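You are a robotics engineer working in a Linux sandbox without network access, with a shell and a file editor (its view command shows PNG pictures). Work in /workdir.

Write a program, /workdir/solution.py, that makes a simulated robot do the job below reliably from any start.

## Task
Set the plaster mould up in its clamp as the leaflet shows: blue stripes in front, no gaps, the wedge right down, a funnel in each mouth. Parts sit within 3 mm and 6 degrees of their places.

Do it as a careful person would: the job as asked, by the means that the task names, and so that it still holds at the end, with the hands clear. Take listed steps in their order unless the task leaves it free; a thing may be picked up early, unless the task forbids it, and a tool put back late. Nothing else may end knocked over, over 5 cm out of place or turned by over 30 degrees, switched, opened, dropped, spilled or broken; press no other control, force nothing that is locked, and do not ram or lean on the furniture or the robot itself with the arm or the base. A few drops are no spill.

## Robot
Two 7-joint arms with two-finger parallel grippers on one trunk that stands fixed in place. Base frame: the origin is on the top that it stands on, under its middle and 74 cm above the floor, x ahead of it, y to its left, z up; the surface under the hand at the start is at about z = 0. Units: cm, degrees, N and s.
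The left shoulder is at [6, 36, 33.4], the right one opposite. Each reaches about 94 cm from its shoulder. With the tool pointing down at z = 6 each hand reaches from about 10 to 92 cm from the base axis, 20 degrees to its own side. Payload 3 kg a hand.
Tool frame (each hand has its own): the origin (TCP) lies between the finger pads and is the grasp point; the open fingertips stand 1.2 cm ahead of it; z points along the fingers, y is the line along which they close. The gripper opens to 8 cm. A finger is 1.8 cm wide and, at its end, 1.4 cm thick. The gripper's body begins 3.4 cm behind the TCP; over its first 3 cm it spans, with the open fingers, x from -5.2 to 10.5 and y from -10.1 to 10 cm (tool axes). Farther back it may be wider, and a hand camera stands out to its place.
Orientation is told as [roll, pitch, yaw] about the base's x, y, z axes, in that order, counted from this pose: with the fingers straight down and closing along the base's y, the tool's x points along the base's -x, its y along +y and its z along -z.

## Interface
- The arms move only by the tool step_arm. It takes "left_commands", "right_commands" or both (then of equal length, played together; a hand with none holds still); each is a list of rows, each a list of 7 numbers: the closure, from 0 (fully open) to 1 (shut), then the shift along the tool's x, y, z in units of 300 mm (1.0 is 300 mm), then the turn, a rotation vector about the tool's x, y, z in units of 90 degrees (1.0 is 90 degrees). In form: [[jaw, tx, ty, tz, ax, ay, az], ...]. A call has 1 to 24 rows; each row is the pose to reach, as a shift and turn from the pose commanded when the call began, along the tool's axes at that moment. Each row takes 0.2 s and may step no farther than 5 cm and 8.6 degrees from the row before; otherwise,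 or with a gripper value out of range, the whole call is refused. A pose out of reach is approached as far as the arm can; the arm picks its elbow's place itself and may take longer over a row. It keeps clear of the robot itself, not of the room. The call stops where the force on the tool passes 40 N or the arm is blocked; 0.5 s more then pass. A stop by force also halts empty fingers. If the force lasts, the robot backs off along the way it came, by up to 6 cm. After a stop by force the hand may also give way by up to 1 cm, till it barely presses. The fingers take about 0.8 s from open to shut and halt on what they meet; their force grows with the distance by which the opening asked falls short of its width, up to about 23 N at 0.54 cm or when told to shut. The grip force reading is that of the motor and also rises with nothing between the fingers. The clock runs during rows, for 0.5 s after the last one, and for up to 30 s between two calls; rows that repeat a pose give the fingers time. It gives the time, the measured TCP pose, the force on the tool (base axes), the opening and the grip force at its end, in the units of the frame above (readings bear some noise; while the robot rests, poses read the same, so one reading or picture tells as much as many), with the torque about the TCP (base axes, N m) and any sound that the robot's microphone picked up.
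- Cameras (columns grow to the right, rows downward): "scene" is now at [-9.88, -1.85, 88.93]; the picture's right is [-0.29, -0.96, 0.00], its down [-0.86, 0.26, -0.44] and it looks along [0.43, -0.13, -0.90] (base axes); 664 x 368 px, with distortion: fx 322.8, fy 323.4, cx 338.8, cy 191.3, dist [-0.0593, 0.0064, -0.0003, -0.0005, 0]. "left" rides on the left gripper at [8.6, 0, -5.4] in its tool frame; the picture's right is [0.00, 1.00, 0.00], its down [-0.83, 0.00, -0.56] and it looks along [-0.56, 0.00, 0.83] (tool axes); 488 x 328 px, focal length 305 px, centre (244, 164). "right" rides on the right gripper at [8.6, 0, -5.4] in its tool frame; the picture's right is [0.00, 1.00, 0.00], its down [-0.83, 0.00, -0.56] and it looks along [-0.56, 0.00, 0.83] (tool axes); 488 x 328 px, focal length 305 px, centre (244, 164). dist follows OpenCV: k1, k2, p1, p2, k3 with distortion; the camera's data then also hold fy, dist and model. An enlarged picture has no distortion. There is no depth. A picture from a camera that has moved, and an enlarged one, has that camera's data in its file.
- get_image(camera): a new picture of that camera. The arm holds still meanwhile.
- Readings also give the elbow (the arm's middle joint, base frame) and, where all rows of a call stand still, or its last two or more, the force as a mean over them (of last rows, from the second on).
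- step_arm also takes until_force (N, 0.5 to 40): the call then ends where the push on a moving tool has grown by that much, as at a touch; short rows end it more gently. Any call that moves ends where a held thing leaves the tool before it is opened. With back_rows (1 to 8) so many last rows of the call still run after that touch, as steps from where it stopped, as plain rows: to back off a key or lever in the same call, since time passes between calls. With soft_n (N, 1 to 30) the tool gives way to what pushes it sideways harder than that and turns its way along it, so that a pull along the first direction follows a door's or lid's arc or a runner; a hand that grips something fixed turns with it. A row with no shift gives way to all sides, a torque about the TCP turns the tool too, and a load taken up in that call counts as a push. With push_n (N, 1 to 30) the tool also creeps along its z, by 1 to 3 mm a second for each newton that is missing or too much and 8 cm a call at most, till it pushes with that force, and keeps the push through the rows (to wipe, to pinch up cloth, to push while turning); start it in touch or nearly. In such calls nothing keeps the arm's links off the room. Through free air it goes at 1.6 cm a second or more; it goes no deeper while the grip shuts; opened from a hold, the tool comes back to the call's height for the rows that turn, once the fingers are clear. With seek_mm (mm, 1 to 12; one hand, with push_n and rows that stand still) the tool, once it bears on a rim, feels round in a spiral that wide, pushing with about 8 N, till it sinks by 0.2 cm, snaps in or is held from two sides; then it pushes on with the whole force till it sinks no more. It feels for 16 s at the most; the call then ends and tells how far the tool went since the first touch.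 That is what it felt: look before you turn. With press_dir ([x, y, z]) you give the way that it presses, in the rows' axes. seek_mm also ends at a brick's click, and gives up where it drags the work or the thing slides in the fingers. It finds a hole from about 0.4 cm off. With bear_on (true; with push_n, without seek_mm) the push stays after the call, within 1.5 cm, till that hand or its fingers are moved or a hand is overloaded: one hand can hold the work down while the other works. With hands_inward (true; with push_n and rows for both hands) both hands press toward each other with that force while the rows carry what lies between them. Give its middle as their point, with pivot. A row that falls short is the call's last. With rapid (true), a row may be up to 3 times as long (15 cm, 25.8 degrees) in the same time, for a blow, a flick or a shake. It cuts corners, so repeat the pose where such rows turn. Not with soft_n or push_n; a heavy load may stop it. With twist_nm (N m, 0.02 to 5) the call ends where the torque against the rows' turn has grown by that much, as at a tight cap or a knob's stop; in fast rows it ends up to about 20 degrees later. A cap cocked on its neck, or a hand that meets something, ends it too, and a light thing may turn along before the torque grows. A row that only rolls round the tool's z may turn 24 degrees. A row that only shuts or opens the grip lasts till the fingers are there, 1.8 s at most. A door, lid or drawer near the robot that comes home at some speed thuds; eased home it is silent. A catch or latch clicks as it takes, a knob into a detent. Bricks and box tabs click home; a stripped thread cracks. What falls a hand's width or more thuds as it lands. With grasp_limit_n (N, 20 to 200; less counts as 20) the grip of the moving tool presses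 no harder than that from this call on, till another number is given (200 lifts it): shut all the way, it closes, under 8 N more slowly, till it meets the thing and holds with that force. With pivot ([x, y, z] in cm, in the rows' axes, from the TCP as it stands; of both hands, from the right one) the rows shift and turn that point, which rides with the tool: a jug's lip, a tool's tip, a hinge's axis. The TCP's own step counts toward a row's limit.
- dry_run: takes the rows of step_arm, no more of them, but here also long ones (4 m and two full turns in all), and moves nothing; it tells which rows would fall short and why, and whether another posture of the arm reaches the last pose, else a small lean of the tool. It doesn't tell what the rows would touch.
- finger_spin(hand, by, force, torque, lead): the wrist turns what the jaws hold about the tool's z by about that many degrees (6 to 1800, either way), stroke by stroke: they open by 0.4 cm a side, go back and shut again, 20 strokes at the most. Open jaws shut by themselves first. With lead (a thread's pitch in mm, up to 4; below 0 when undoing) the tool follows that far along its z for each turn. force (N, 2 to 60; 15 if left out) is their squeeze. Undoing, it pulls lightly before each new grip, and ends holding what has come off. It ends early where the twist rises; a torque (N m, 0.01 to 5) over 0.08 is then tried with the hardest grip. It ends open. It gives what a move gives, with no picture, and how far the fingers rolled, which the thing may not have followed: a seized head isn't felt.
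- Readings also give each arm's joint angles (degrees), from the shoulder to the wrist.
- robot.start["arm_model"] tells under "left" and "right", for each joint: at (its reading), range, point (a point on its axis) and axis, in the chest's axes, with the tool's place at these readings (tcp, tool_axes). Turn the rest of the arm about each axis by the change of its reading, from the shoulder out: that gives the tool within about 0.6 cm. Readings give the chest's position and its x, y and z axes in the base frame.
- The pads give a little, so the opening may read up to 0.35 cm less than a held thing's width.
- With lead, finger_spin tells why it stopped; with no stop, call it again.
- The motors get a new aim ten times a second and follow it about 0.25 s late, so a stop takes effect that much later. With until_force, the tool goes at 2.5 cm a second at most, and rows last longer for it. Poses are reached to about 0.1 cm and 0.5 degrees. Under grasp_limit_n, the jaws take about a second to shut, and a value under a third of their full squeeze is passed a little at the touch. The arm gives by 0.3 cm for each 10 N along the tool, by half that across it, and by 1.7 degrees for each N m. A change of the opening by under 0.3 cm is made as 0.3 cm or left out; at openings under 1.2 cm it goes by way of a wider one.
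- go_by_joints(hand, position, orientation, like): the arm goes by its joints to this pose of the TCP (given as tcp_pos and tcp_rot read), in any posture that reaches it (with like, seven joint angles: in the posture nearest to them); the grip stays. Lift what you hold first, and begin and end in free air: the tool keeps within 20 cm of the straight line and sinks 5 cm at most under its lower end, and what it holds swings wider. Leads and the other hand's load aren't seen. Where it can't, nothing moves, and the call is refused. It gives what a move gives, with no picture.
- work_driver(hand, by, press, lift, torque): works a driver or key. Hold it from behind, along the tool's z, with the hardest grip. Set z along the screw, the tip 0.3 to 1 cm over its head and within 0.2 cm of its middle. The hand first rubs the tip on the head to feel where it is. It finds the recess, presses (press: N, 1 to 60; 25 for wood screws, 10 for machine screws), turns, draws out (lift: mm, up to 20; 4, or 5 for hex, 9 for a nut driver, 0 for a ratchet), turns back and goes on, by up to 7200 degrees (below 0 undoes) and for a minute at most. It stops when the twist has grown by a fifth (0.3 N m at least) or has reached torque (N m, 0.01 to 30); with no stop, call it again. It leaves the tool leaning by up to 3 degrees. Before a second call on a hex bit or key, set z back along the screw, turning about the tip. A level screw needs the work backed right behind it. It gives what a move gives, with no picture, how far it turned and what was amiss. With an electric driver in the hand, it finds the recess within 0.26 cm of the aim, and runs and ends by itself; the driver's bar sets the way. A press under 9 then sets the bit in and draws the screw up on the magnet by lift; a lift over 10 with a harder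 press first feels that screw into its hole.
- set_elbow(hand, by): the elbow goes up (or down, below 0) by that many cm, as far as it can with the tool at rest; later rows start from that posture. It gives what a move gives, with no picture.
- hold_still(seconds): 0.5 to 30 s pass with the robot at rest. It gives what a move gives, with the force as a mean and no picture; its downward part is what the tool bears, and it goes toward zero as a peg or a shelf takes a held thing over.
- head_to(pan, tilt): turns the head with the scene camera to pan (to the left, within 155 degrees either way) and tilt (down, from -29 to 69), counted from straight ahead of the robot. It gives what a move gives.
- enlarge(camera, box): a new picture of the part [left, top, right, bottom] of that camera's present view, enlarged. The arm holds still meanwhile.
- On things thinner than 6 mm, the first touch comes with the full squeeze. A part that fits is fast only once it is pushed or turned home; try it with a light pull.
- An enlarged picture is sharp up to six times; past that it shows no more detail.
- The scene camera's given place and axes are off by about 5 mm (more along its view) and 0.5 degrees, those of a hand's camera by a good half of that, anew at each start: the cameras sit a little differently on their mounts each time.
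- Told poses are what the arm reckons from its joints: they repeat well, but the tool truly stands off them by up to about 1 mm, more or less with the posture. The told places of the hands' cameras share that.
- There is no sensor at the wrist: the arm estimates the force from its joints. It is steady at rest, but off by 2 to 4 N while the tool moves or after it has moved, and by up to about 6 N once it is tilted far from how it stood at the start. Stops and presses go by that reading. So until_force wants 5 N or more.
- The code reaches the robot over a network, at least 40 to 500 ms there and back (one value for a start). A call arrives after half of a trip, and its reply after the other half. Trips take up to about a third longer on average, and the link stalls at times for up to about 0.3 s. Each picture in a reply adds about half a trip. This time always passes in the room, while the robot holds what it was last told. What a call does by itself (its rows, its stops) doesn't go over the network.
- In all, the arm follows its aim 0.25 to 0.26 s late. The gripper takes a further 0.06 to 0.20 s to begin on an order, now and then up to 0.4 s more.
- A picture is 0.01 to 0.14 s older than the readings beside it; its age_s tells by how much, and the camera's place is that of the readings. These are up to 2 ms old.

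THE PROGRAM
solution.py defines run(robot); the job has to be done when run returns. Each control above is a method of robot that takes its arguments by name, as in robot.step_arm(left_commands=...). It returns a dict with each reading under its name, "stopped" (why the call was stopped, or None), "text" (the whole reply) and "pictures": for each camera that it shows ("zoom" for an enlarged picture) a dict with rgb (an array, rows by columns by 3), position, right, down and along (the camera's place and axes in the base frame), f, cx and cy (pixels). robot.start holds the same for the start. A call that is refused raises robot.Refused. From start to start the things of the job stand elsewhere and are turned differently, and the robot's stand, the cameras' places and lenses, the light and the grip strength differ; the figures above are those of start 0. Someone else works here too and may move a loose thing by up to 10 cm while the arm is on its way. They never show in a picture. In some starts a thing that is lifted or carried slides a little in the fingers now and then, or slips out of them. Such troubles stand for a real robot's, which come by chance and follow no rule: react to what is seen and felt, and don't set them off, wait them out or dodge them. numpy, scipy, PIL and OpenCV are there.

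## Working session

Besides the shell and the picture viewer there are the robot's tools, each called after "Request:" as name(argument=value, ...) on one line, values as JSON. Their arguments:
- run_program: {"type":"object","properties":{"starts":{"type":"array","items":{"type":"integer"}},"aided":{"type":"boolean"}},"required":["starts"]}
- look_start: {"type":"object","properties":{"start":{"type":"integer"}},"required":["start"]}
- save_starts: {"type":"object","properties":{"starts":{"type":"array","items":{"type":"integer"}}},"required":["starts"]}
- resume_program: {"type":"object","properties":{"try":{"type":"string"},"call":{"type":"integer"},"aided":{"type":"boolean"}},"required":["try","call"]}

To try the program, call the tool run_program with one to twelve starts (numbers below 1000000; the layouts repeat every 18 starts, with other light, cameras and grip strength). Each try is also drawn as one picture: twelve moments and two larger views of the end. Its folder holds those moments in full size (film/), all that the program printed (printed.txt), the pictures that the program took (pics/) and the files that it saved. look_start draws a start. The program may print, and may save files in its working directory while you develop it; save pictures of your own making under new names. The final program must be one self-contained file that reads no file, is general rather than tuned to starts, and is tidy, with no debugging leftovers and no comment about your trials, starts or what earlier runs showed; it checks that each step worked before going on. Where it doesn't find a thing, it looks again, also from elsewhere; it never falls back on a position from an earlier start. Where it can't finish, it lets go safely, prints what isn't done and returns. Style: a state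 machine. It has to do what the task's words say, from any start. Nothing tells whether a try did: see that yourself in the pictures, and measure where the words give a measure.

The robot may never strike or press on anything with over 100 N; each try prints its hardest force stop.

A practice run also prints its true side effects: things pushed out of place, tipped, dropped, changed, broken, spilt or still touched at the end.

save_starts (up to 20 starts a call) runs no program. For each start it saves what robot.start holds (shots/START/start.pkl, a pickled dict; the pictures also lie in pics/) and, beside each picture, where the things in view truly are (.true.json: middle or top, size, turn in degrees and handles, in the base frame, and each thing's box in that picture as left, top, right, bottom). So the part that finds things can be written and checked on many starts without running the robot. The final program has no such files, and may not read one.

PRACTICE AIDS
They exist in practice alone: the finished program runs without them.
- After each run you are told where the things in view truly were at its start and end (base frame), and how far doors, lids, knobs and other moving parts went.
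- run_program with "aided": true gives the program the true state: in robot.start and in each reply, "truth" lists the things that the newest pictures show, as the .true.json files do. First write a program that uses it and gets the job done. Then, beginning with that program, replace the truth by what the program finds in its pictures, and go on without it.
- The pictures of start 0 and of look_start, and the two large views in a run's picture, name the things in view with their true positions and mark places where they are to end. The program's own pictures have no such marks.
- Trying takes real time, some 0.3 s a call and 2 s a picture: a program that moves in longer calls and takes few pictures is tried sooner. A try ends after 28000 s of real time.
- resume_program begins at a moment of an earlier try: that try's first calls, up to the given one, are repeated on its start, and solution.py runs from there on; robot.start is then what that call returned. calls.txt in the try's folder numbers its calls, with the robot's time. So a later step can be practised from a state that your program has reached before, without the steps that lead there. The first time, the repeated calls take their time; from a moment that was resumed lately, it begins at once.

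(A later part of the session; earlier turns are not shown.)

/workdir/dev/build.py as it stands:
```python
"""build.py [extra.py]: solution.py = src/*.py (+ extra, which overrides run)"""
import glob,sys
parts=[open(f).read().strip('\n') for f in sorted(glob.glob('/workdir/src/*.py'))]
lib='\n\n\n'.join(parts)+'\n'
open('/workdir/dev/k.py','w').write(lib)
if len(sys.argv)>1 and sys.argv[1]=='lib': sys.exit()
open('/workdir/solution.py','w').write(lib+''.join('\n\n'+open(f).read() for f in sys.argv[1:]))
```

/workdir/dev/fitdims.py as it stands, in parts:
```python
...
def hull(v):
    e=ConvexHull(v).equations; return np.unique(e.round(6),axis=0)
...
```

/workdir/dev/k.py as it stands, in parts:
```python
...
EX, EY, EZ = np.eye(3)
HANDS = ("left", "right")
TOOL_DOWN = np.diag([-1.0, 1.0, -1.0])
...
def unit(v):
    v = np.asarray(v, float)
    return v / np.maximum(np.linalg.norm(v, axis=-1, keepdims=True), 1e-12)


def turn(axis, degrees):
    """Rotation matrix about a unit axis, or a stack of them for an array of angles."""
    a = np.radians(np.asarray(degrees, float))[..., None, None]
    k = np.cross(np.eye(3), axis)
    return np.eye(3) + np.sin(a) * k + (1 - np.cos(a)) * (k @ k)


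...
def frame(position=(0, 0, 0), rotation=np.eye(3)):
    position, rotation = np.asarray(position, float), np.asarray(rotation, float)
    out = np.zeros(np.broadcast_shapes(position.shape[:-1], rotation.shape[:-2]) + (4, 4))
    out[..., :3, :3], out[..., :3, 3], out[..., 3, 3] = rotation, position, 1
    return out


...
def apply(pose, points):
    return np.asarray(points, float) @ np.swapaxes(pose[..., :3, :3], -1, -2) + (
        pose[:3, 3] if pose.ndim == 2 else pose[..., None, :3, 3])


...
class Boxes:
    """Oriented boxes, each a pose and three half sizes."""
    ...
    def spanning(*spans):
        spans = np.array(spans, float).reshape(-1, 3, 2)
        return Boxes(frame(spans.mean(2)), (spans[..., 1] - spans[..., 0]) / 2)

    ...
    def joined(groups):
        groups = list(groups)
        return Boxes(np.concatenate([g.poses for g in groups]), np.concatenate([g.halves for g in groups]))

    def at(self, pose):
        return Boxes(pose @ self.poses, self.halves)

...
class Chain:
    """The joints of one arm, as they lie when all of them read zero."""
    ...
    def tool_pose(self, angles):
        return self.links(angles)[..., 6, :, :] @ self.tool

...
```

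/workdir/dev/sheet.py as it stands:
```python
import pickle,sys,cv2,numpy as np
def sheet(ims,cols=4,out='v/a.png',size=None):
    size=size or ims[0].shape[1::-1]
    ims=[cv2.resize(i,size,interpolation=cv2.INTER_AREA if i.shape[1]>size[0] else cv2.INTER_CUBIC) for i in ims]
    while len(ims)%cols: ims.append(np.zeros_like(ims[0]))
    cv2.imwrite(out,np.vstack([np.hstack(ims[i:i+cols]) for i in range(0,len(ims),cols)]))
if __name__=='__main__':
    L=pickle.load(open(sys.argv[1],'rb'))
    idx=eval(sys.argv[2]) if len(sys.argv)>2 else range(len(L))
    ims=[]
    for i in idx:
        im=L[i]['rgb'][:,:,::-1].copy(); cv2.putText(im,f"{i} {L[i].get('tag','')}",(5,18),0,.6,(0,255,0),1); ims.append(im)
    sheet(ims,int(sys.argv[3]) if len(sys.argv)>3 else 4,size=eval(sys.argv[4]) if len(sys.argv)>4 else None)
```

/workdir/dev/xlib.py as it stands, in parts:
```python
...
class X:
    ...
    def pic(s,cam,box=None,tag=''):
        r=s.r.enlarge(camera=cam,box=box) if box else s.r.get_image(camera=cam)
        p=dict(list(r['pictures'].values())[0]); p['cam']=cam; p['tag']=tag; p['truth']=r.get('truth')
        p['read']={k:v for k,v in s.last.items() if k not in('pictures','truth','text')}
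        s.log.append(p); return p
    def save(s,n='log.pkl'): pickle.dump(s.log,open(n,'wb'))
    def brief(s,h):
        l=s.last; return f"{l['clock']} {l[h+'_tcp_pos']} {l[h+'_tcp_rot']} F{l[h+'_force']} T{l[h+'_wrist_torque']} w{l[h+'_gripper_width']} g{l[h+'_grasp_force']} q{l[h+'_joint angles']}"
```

View /workdir/v/a.png

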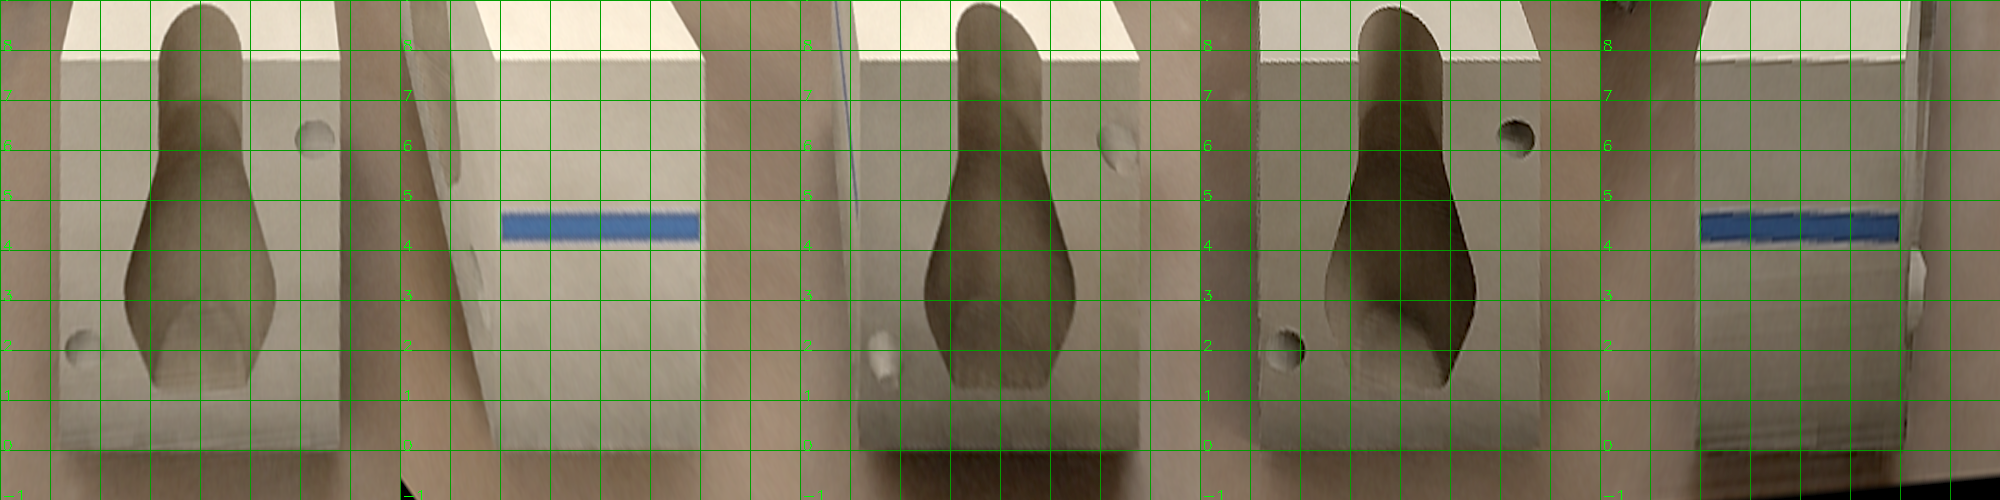

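```bash
cd /workdir
cat > src/30_shapes.py <<'EOF'
# ---------------------------------------------------------------- shapes

def brick(x0, x1, y0, y1, z0, z1):
    return np.array(list(itertools.product((x0, x1), (y0, y1), (z0, z1))), float)


def prism(profile, half_width):
    return np.array([(x, y, z) for x, z in profile for y in (-half_width, half_width)], float)


def arc(radius, z, x=0.0, start=0, end=360):
    a = np.radians(np.arange(start, end + 1, 15))
    return np.stack([x + radius * np.cos(a), radius * np.sin(a), np.full(len(a), z)], 1)


def lathe(*profile):
    return np.vstack([arc(radius, z)[:-1] for radius, z in profile])


def bounds(points):
    return np.stack([points.min(0), points.max(0)], 1)


class Shape:
    """A body of convex solids as a camera sees it: points along its edges and points on its skin."""

    def __init__(self, solids, lines=(), hollow=lambda points: np.zeros(len(points), bool), spacing=0.3):
        hulls = [ConvexHull(solid) for solid in solids]
        self.planes = [np.unique(hull.equations.round(5), axis=0) for hull in hulls]
        self.corners = np.vstack(solids)
        self.centre = bounds(self.corners).mean(1)
        self.radius = np.linalg.norm(self.corners - self.centre, axis=1).max()
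        edges = self.sample([edge for hull in hulls for edge in self.edges_of(hull)], spacing)
        points, normals = edges[:, 0], edges[:, 2:]
        first, second = (self.contains(points + 0.05 * unit(normals[:, i] - normals[:, 1 - i])) for i in (0, 1))
        outside = self.contains(points + 0.05 * unit(normals.sum(1)))
        drawn = [(a, b, normal, normal) for line, normal in lines for a, b in zip(line, line[1:])]
        marks = self.sample(drawn, spacing)
        edges = np.concatenate([edges[~(outside | first | second | hollow(points))], marks])
        self.points, self.tangents, self.normals = edges[:, 0], edges[:, 1], edges[:, 2:]
        self.drawn = np.arange(len(edges)) >= len(edges) - len(marks)
        self.sharp = self.drawn | ((self.normals[:, 0] * self.normals[:, 1]).sum(1) < 0.85)
        skin, facing = self.scatter(hulls)
        keep = ~self.contains(skin + 0.02 * facing) & ~hollow(skin)
        self.skin, self.skin_normals = skin[keep], facing[keep]

    @staticmethod
    def edges_of(hull):
        for i, neighbours in enumerate(hull.neighbors):
            for j in neighbours[neighbours > i]:
                if hull.equations[i, :3] @ hull.equations[j, :3] < 0.9999:
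                    a, b = hull.points[np.intersect1d(hull.simplices[i], hull.simplices[j])]
                    yield a, b, hull.equations[i, :3], hull.equations[j, :3]

    @staticmethod
    def sample(edges, spacing):
        rows = []
        for a, b, *normals in edges:
            count = max(1, round(np.linalg.norm(b - a) / spacing))
            rows += [(a + (b - a) * (i + 0.5) / count, unit(b - a), *normals) for i in range(count)]
        return np.array(rows).reshape(-1, 4, 3)

    @staticmethod
    def scatter(hulls, count=600):
        triangles = np.concatenate([hull.points[hull.simplices] for hull in hulls])
        normals = np.concatenate([hull.equations[:, :3] for hull in hulls])
        areas = np.linalg.norm(np.cross(triangles[:, 1] - triangles[:, 0], triangles[:, 2] - triangles[:, 0]), axis=1)
        dice = np.random.default_rng(0)
        chosen = dice.choice(len(areas), count, p=areas / areas.sum())
        return np.einsum("ni,nij->nj", dice.dirichlet([1.5] * 3, count), triangles[chosen]), normals[chosen]

    def contains(self, points):
        return np.any([(points @ p[:, :3].T + p[:, 3]).max(1) < 1e-3 for p in self.planes], axis=0)

    def hides(self, points, eye):
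        """Whether the body lies between each point and the eye."""
        rays = eye - points
        near = np.linalg.norm(np.cross(self.centre - points, unit(rays)), axis=1) < self.radius
        hidden = np.zeros(len(points), bool)
        for planes in self.planes if near.any() else ():
            height = points[near] @ planes[:, :3].T + planes[:, 3] + 0.02
            slope = rays[near] @ planes[:, :3].T + 1e-9
            enters = np.where(slope < 0, -height / slope, 0).max(1, initial=0)
            hidden[near] |= enters < np.where(slope > 0, -height / slope, 1).min(1, initial=1)
        return hidden
EOF
cat > src/35_parts.py <<'EOF'
# ---------------------------------------------------------------- the things of the job
# Their frames follow the leaflet: x runs from the plain post to the slanted one, y to the back, z up.

WIDTH, HEIGHT, FLOOR = 5.6, 7.8, 1.2
END, MIDDLE, PAD = 3.0, 4.2, 2.0
MOUTH, STRIPE = 0.85, 4.45
CAVITY = ((MOUTH, HEIGHT), (MOUTH, 5.8), (1.5, 3.3), (1.5, 2.9), (0.9, 1.2))
WEDGE_PROFILE = ((0, 0), (1.56, 0), (2.85, 10.4), (0, 10.4))
FUNNEL_SPOUT, FUNNEL_BOWL = ((0.55, 0), (0.75, 0.35), (0.75, 1.3)), ((1.15, 1.3), (1.75, 2.6), (1.75, 4.0))


@dataclass(eq=False)
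class Kind:
    name: str
    colour: str
    shape: Shape
    boxes: Boxes


@dataclass(eq=False)
class Thing:
    kind: Kind
    pose: np.ndarray

    @property
    def centre(self):
        return apply(self.pose, self.kind.shape.centre)

    @property
    def boxes(self):
        return self.kind.boxes.at(self.pose)


def plain_kind(name, colour, solids, **details):
    return Kind(name, colour, Shape(solids, **details), Boxes.spanning(*map(bounds, solids)))


def mould_kind(name, thickness, open_sides):
    lines = []
    for side in open_sides:
        outline = [(y, z) for y, z in CAVITY] + [(-y, z) for y, z in CAVITY[::-1]]
        lines += [(np.array([(side * thickness / 2, y, z) for y, z in outline]), side * EX),
                  (arc(MOUTH, HEIGHT, side * thickness / 2, 90 * side, 90 * side + 180), EZ)]

    def hollow(points):
        radii, heights = np.array(CAVITY[::-1]).T
        radius = np.interp(points[:, 2], heights, radii, left=0)
        return np.any([np.hypot(points[:, 0] - side * thickness / 2, points[:, 1]) < radius for side in open_sides], 0)

    body = brick(-thickness / 2, thickness / 2, -WIDTH / 2, WIDTH / 2, 0, HEIGHT)
    return plain_kind(name, "cream", [body], lines=lines, hollow=hollow)


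def funnel_kind():
    bowl = Boxes.spanning((-1.75, 1.75, -0.7, 0.7, 1.5, 4.0))
    boxes = [Boxes.spanning((-0.6, 0.6, -0.6, 0.6, 0, 1.5))] + [bowl.at(frame(rotation=turn(EZ, 45 * i))) for i in range(4)]
    shape = Shape([lathe(*FUNNEL_SPOUT), lathe(*FUNNEL_BOWL)], lines=[(arc(1.57, 4.0), EZ)])
    return Kind("funnel", "yellow", shape, Boxes.joined(boxes))


def clamp_kind():
    rail = prism(((2.88, FLOOR), (3.6, FLOOR), (3.6, 2.0), (3.1, 2.0), (2.88, 1.65)), 11.15)[:, [1, 0, 2]] + 11.17 * EX
    slanted_post = prism(((22.35, FLOOR), (23.0, 6.6), (23.33, 7.2), (25.35, 7.2), (25.35, FLOOR)), 3.35)
    return plain_kind("clamp", "slate", [
        brick(-2, 25.35, -4, 4, 0, FLOOR), rail, rail * (1, -1, 1), brick(-2, 0, -3.35, 3.35, FLOOR, 7.7),
        slanted_post, brick(-4.1, -2, -2, 2, 0, 0.45), brick(25.35, 27.5, -2, 2, 0, 0.45)], spacing=0.5)


def leaflet_kind():
    lean = frame(rotation=turn(EX, -26.8))
    sheet = apply(lean, brick(-21, 21, 0, 0.1, 0, 29.7))
    return Kind("leaflet", "paper", Shape([sheet], spacing=1.0), Boxes.spanning((-21, 21, 0, 15, 0, 29.7)).at(lean))


KEYED_END = mould_kind("keyed mould end", END, [1])
MIDDLE_PIECE = mould_kind("middle mould piece", MIDDLE, [1, -1])
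SOCKETED_END = mould_kind("socketed mould end", END, [-1])
BLOCK = plain_kind("pressure block", "brown", [brick(-PAD / 2, PAD / 2, -WIDTH / 2, WIDTH / 2, 0, 7.0)])
WEDGE = plain_kind("wedge", "red", [prism(WEDGE_PROFILE, 2.2)])
FUNNEL = funnel_kind()
CLAMP = clamp_kind()
STAND = plain_kind("funnel stand", "wood", [brick(-11.77, 8.15, -2.8, 2.8, 0, 2.2), brick(8.15, 10.17, -2.8, 2.8, 0, 0.5),
                                            brick(10.17, 11.77, -2.8, 2.8, 0, 2.2)], spacing=0.5)
LEAFLET = leaflet_kind()
FINGER = plain_kind("finger", "", [np.vstack([brick(-1.1, 1.1, 0, 1.7, 1.3, 1.4), brick(-1.3, 1.3, 0, 2.9, -5, -2)])])
EOF
cat > dev/e2.py <<'EOF'
def rpy(R): return Rotation.from_matrix(R@TOOL_DOWN).as_euler('xyz',degrees=True)
def run(robot):
    np.set_printoptions(precision=1,suppress=True,linewidth=170)
    x=X(robot); d=robot.start
    chest=frame(d['chest position'],np.transpose(d['chest axes']))
    C={h:Chain(d['arm_model'][h],chest) for h in HANDS}
    def go(h,q):
        T=C[h].tool_pose(np.array(q,float))
        try: x.last=robot.go_by_joints(hand=h,position=T[:3,3].tolist(),orientation=rpy(T[:3,:3]).tolist(),like=list(map(float,q)))
        except robot.Refused as e: print('REFUSED',h,q,e)
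    for h in HANDS: go(h,[15,-35,0,115,0,95,-20])
    x.last=robot.head_to(pan=0,tilt=69)
    x.last=robot.hold_still(seconds=.5)
    x.pic('scene',[0,0,664,368],tag='wide')
    for top in (10,110,205):
        for left in (90,252,414):
            x.pic('scene',[left-30,top,left+191,top+123],tag='tile')
    for h in HANDS:
        for q in ([20,-25,0,115,0,56,0],[-25,-25,0,115,0,56,0]):
            go(h,q); x.last=robot.hold_still(seconds=.5); x.pic(h,tag='top'); print(x.brief(h))
        go(h,[-10,-35,0,115,0,95,-20])
    x.save()
EOF
python3 dev/build.py dev/xlib.py dev/e2.py; cd dev; python3 -c "
import time;t=time.time()
from k import *
print(time.time()-t)
for k in (KEYED_END,MIDDLE_PIECE,BLOCK,WEDGE,FUNNEL,CLAMP,STAND,LEAFLET): print(k.name,len(k.shape.points),k.shape.sharp.sum(),len(k.shape.skin),[len(p) for p in k.shape.planes])
import pickle
d=pickle.load(open('../shots/10/start.pkl','rb'))
chest=frame(d['chest position'],np.transpose(d['chest axes']))
c=Chain(d['arm_model']['left'],chest)
for q in ([15,-35,0,115,0,95,-20],[20,-25,0,115,0,56,0],[-25,-25,0,115,0,56,0],[20,-25,0,115,0,124,0]): 
    T=c.tool_pose(np.array(q,float)); print(T[:3].round(2), T[:3,:3]@[-.56,0,.83])
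"
```

```text
0.8703560829162598
keyed mould end 279 279 537 [6]
middle mould piece 354 354 489 [6]
pressure block 196 196 600 [6]
wedge 230 230 600 [6]
funnel 528 120 559 [50, 50]
clamp 777 764 519 [6, 7, 7, 6, 7, 6, 6]
funnel stand 282 282 588 [6, 6, 6]
leaflet 292 292 600 [6]
[[-8.200e-01  5.700e-01  8.000e-02  4.036e+01]
 [ 5.700e-01  8.200e-01 -2.000e-02  2.679e+01]
 [-8.000e-02  3.000e-02 -1.000e+00  5.897e+01]] [ 0.52664431 -0.33940251 -0.78099405]
[[-0.78  0.34  0.53 54.29]
 [ 0.28  0.94 -0.19 18.42]
 [-0.56 -0.   -0.83 61.55]] [ 0.87240188 -0.31749649 -0.37498126]
[[-0.75 -0.42  0.51 52.57]
 [-0.35  0.91  0.24 57.72]
 [-0.56 -0.   -0.83 61.55]] [ 0.8413852   0.39237737 -0.37498126]
[[-0.78  0.34 -0.53 32.53]
 [ 0.28  0.94  0.19 26.34]
 [ 0.56 -0.   -0.83 51.71]] [ 9.02869017e-05 -4.61599806e-05 -1.00124921e+00]
```

```bash
cd /workdir && sed -i 's/(\[20,-25,0,115,0,56,0\],\[-25,-25,0,115,0,56,0\])/([25,-20,0,120,0,114,0],[-35,-20,0,120,0,114,0])/' dev/e2.py && grep -n "for q in" dev/e2.py && python3 dev/build.py dev/xlib.py dev/e2.py && ls src dev
```

```text
19:        for q in ([25,-20,0,120,0,114,0],[-35,-20,0,120,0,114,0]):
dev:
build.py
e1.py
e2.py
f1.py
f2.py
fitdims.py
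k.py
m1.py
sheet.py
t1.py
tri.py
xlib.py

src:
10_geometry.py
20_kinematics.py
30_shapes.py
35_parts.py
```

Request:
run_program(starts=[0,4], aided=true)

```text
start 0: the program ran to its end; ended at 24 s after 28 calls; force stops 0; side effects: none; picture: runs/009_start0/film.png
truly, at the start (base frame, cm): keyed mould end middle [20.6, -11.4, 3.9], turned -155.0 degrees; middle mould piece middle [33.1, 6.0, 3.9], turned -4.0 degrees; middle mould piece middle [41.7, -48.4, 3.9], turned 49.0 degrees; socketed mould end middle [19.1, 5.2, 3.9], turned 54.0 degrees; pressure block middle [48.8, -29.4, 3.5], turned 166.0 degrees; red wedge middle [28.9, -30.9, 5.7], turned -89.0 degrees; slip funnel middle [28.6, -12.0, 2.9], turned -89.0 degrees; slip funnel middle [28.6, -16.6, 2.9], turned -89.0 degrees; slip funnel middle [28.7, -21.2, 2.9], turned -89.0 degrees; slip funnel middle [28.8, -25.8, 2.9], turned -89.0 degrees; leaflet middle [64.5, -19.2, 13.3], turned -90.0 degrees; funnel stand middle [28.7, -21.3, 1.1], turned -89.0 degrees
truly, at the end (base frame, cm): keyed mould end middle [20.6, -11.4, 3.9], turned -155.0 degrees; middle mould piece middle [20.5, -43.7, 3.9], turned -117.0 degrees; middle mould piece middle [33.1, 6.0, 3.9], turned -4.0 degrees; middle mould piece middle [41.7, -48.4, 3.9], turned 49.0 degrees; socketed mould end middle [19.1, 5.2, 3.9], turned 54.0 degrees; pressure block middle [48.8, -29.4, 3.5], turned 166.0 degrees; red wedge middle [28.9, -30.9, 5.7], turned -89.0 degrees; slip funnel middle [28.6, -12.0, 2.9], turned -89.0 degrees; slip funnel middle [28.6, -16.6, 2.9], turned -89.0 degrees; slip funnel middle [28.7, -21.2, 2.9], turned -89.0 degrees; slip funnel middle [28.8, -25.8, 2.9],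 turned -89.0 degrees
10.7 [34.87, 22.54, 45.3] [0.0, 33.9, -24.8] F[-0.2, 0.5, 1.6] T[0.07, -0.05, 0.2] w8.0 g0.0 q[23.7, -20.2, 1.0, 120.1, 0.3, 114.0, -0.2]
14.5 [32.1, 54.27, 45.3] [0.1, 33.8, 35.2] F[0.9, -0.1, 0.9] T[0.15, 0.21, 0.12] w8.0 g0.1 q[-34.5, -20.2, -0.4, 120.2, -0.1, 113.9, 0.3]
18.6 [34.89, -22.54, 45.29] [0.2, 34.0, 25.1] F[-0.1, 0.8, 1.3] T[-0.27, -0.13, 0.32] w8.0 g0.0 q[24.0, -20.1, 0.7, 120.0, 0.2, 114.0, -0.3]
22.4 [32.15, -54.28, 45.27] [0.0, 34.0, -35.1] F[-0.9, 0.3, 1.3] T[-0.19, -0.2, 0.19] w8.0 g0.1 q[-34.4, -20.1, -0.5, 120.1, 0.0, 113.9, 0.3]

start 4: the program ran to its end; ended at 26 s after 28 calls; force stops 0; side effects: none; picture: runs/009_start4/film.png
truly, at the start (base frame, cm): keyed mould end middle [45.1, -41.5, 3.9], turned 177.0 degrees; middle mould piece middle [20.3, -74.4, 3.9], turned 15.0 degrees; middle mould piece middle [12.6, -15.5, 3.9], turned 25.0 degrees; middle mould piece middle [10.9, -52.0, 3.9], turned 116.0 degrees; socketed mould end middle [50.1, -31.9, 3.9], turned -169.0 degrees; pressure block middle [40.9, -81.6, 3.5], turned -131.0 degrees; red wedge middle [38.5, -71.3, 0.8], turned -126.0 degrees; slip funnel middle [22.9, -29.7, 2.9], turned -76.0 degrees; slip funnel middle [24.1, -34.2, 2.9], turned -76.0 degrees; slip funnel middle [25.2, -38.6, 2.9], turned -76.0 degrees; slip funnel middle [26.4, -43.1, 2.9], turned -76.0 degrees; middle fountain dish middle [48.5, 14.5, 1.3], turned -90.0 degrees; large fountain dish middle [34.5, 9.5, 1.3], turned -90.0 degrees; leaflet middle [64.9, 32.0, 13.3], turned -90.0 degrees; bud spout middle [26.5, 18.0, 1.9], turned 90.0 degrees; blue underglaze pot middle [17.5, -107.8, 2.3], turned -100.0 degrees
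truly, at the end (base frame, cm): keyed mould end middle [45.1, -41.5, 3.9], turned 177.0 degrees; middle mould piece middle [20.3, -74.4, 3.9], turned 15.0 degrees; middle mould piece middle [12.6, -15.5, 3.9], turned 25.0 degrees; socketed mould end middle [50.1, -31.9, 3.9], turned -169.0 degrees; pressure block middle [40.9, -81.6, 3.5], turned -131.0 degrees; red wedge middle [38.5, -71.3, 0.8], turned -126.0 degrees; slip funnel middle [22.9, -29.7, 2.9], turned -76.0 degrees; slip funnel middle [24.1, -34.2, 2.9], turned -76.0 degrees; slip funnel middle [25.2, -38.6, 2.9], turned -76.0 degrees; slip funnel middle [26.4, -43.1, 2.9], turned -76.0 degrees
12.6 [34.93, 22.51, 45.26] [-0.2, 33.8, -25.2] F[1.0, -0.1, 0.2] T[0.14, 0.03, 0.06] w8.0 g0.1 q[23.9, -20.2, 0.9, 120.2, 0.2, 113.8, -0.5]
16.3 [32.15, 54.3, 45.29] [-0.2, 33.9, 34.7] F[1.6, -1.9, 0.6] T[0.33, -0.2, 0.04] w8.0 g0.1 q[-34.4, -20.1, -0.5, 120.1, -0.1, 113.9, -0.1]
20.3 [34.94, -22.5, 45.26] [0.0, 34.0, 25.1] F[-0.8, -0.6, -0.4] T[0.15, -0.08, 0.05] w8.0 g0.1 q[24.0, -20.0, 0.8, 120.0, 0.1, 113.9, -0.4]
24.0 [32.15, -54.32, 45.27] [0.1, 34.0, -34.9] F[0.9, 0.0, -0.3] T[0.15, 0.06, 0.13] w8.0 g0.1 q[-34.2, -20.0, -0.7, 120.0, 0.0, 114.0, 0.2]
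```

```bash
cd /workdir && python3 dev/sheet.py runs/009_start4/log.pkl "range(14)" 4 "(490,280)"; python3 -c "
import pickle
L=pickle.load(open('runs/009_start4/log.pkl','rb'))
for p in L[:11]: print(p['rgb'].shape,p['f'],p['cx'],p['cy'],p['position'],p['along'],p['right'],[k for k in p if k not in ('rgb','f','cx','cy','position','along','right','down','cam','tag','truth','read')])
"
```

```text
(370, 664, 3) 247.3 338.7 192.3 [-1.028e+01 -1.000e-02  8.839e+01] [ 3.621e-01 -6.000e-04 -9.322e-01] [-0.0016 -1.      0.    ] ['age_s']
(370, 664, 3) 739.6 815.5 526.7 [-1.028e+01 -1.000e-02  8.839e+01] [ 3.621e-01 -6.000e-04 -9.322e-01] [-0.0016 -1.      0.    ] ['age_s']
(370, 664, 3) 792.7 350.7 537.6 [-1.028e+01 -1.000e-02  8.839e+01] [ 3.621e-01 -6.000e-04 -9.322e-01] [-0.0016 -1.      0.    ] ['age_s']
(370, 664, 3) 742.1 -117.5 527.2 [-1.028e+01 -1.000e-02  8.839e+01] [ 3.621e-01 -6.000e-04 -9.322e-01] [-0.0016 -1.      0.    ] ['age_s']
(370, 664, 3) 766.4 824.8 243.5 [-1.028e+01 -1.000e-02  8.839e+01] [ 3.621e-01 -6.000e-04 -9.322e-01] [-0.0016 -1.      0.    ] ['age_s']
(370, 664, 3) 818.0 351.0 244.7 [-1.028e+01 -1.000e-02  8.839e+01] [ 3.621e-01 -6.000e-04 -9.322e-01] [-0.0016 -1.      0.    ] ['age_s']
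(370, 664, 3) 770.0 -126.3 243.6 [-1.028e+01 -1.000e-02  8.839e+01] [ 3.621e-01 -6.000e-04 -9.322e-01] [-0.0016 -1.      0.    ] ['age_s']
(370, 664, 3) 757.0 822.8 -35.4 [-1.028e+01 -1.000e-02  8.839e+01] [ 3.621e-01 -6.000e-04 -9.322e-01] [-0.0016 -1.      0.    ] ['age_s']
(370, 664, 3) 810.0 350.8 -40.0 [-1.028e+01 -1.000e-02  8.839e+01] [ 3.621e-01 -6.000e-04 -9.322e-01] [-0.0016 -1.      0.    ] ['age_s']
(370, 664, 3) 760.7 -124.8 -35.9 [-1.028e+01 -1.000e-02  8.839e+01] [ 3.621e-01 -6.000e-04 -9.322e-01] [-0.0016 -1.      0.    ] ['age_s']
(328, 488, 3) 304.6 244.0 164.0 [31.04 24.36 54.54] [ 0.0068 -0.004  -1.    ] [ 4.237e-01  9.058e-01 -8.000e-04] ['age_s']
```

View /workdir/v/a.png

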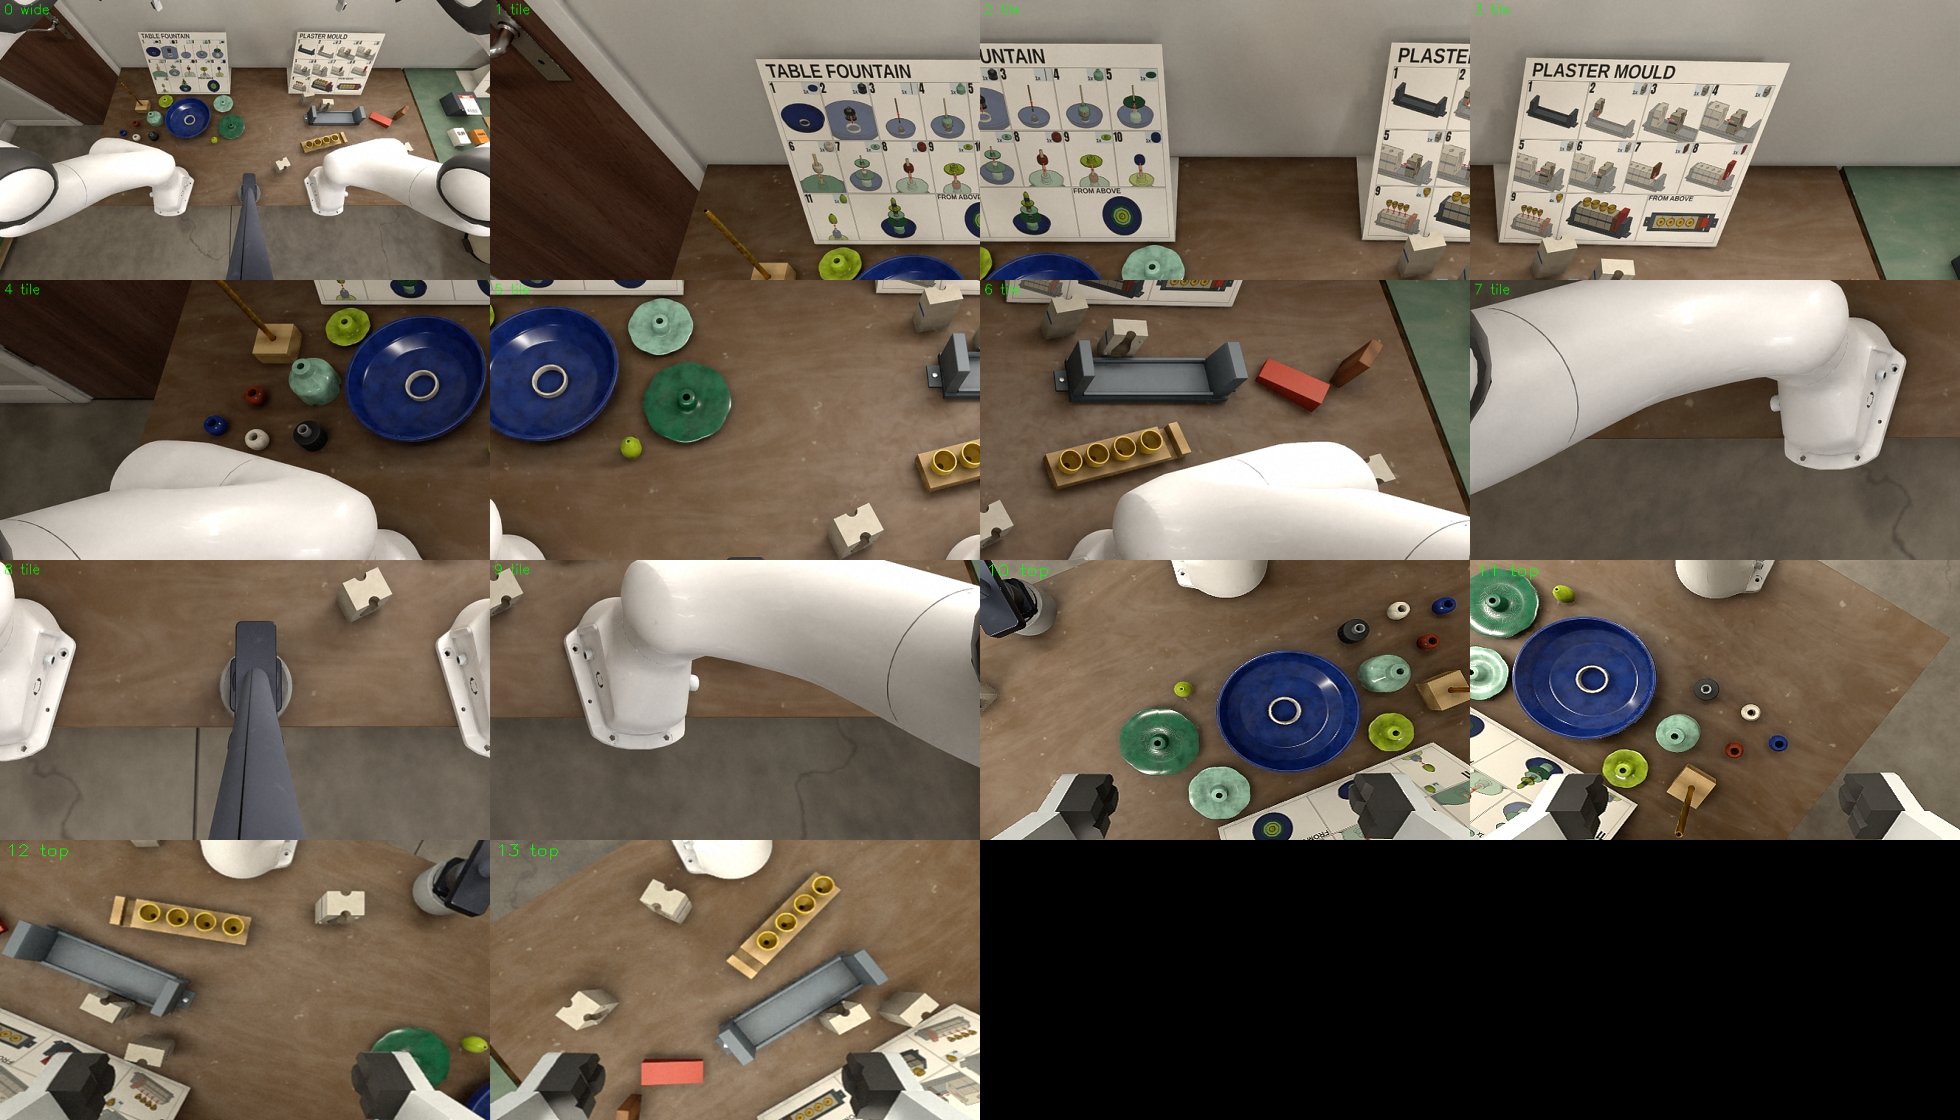

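```bash
cd /workdir && sed -i 's/; print(x.brief(h))//' dev/e2.py && python3 dev/build.py dev/xlib.py dev/e2.py
```

```text
(no output)
```

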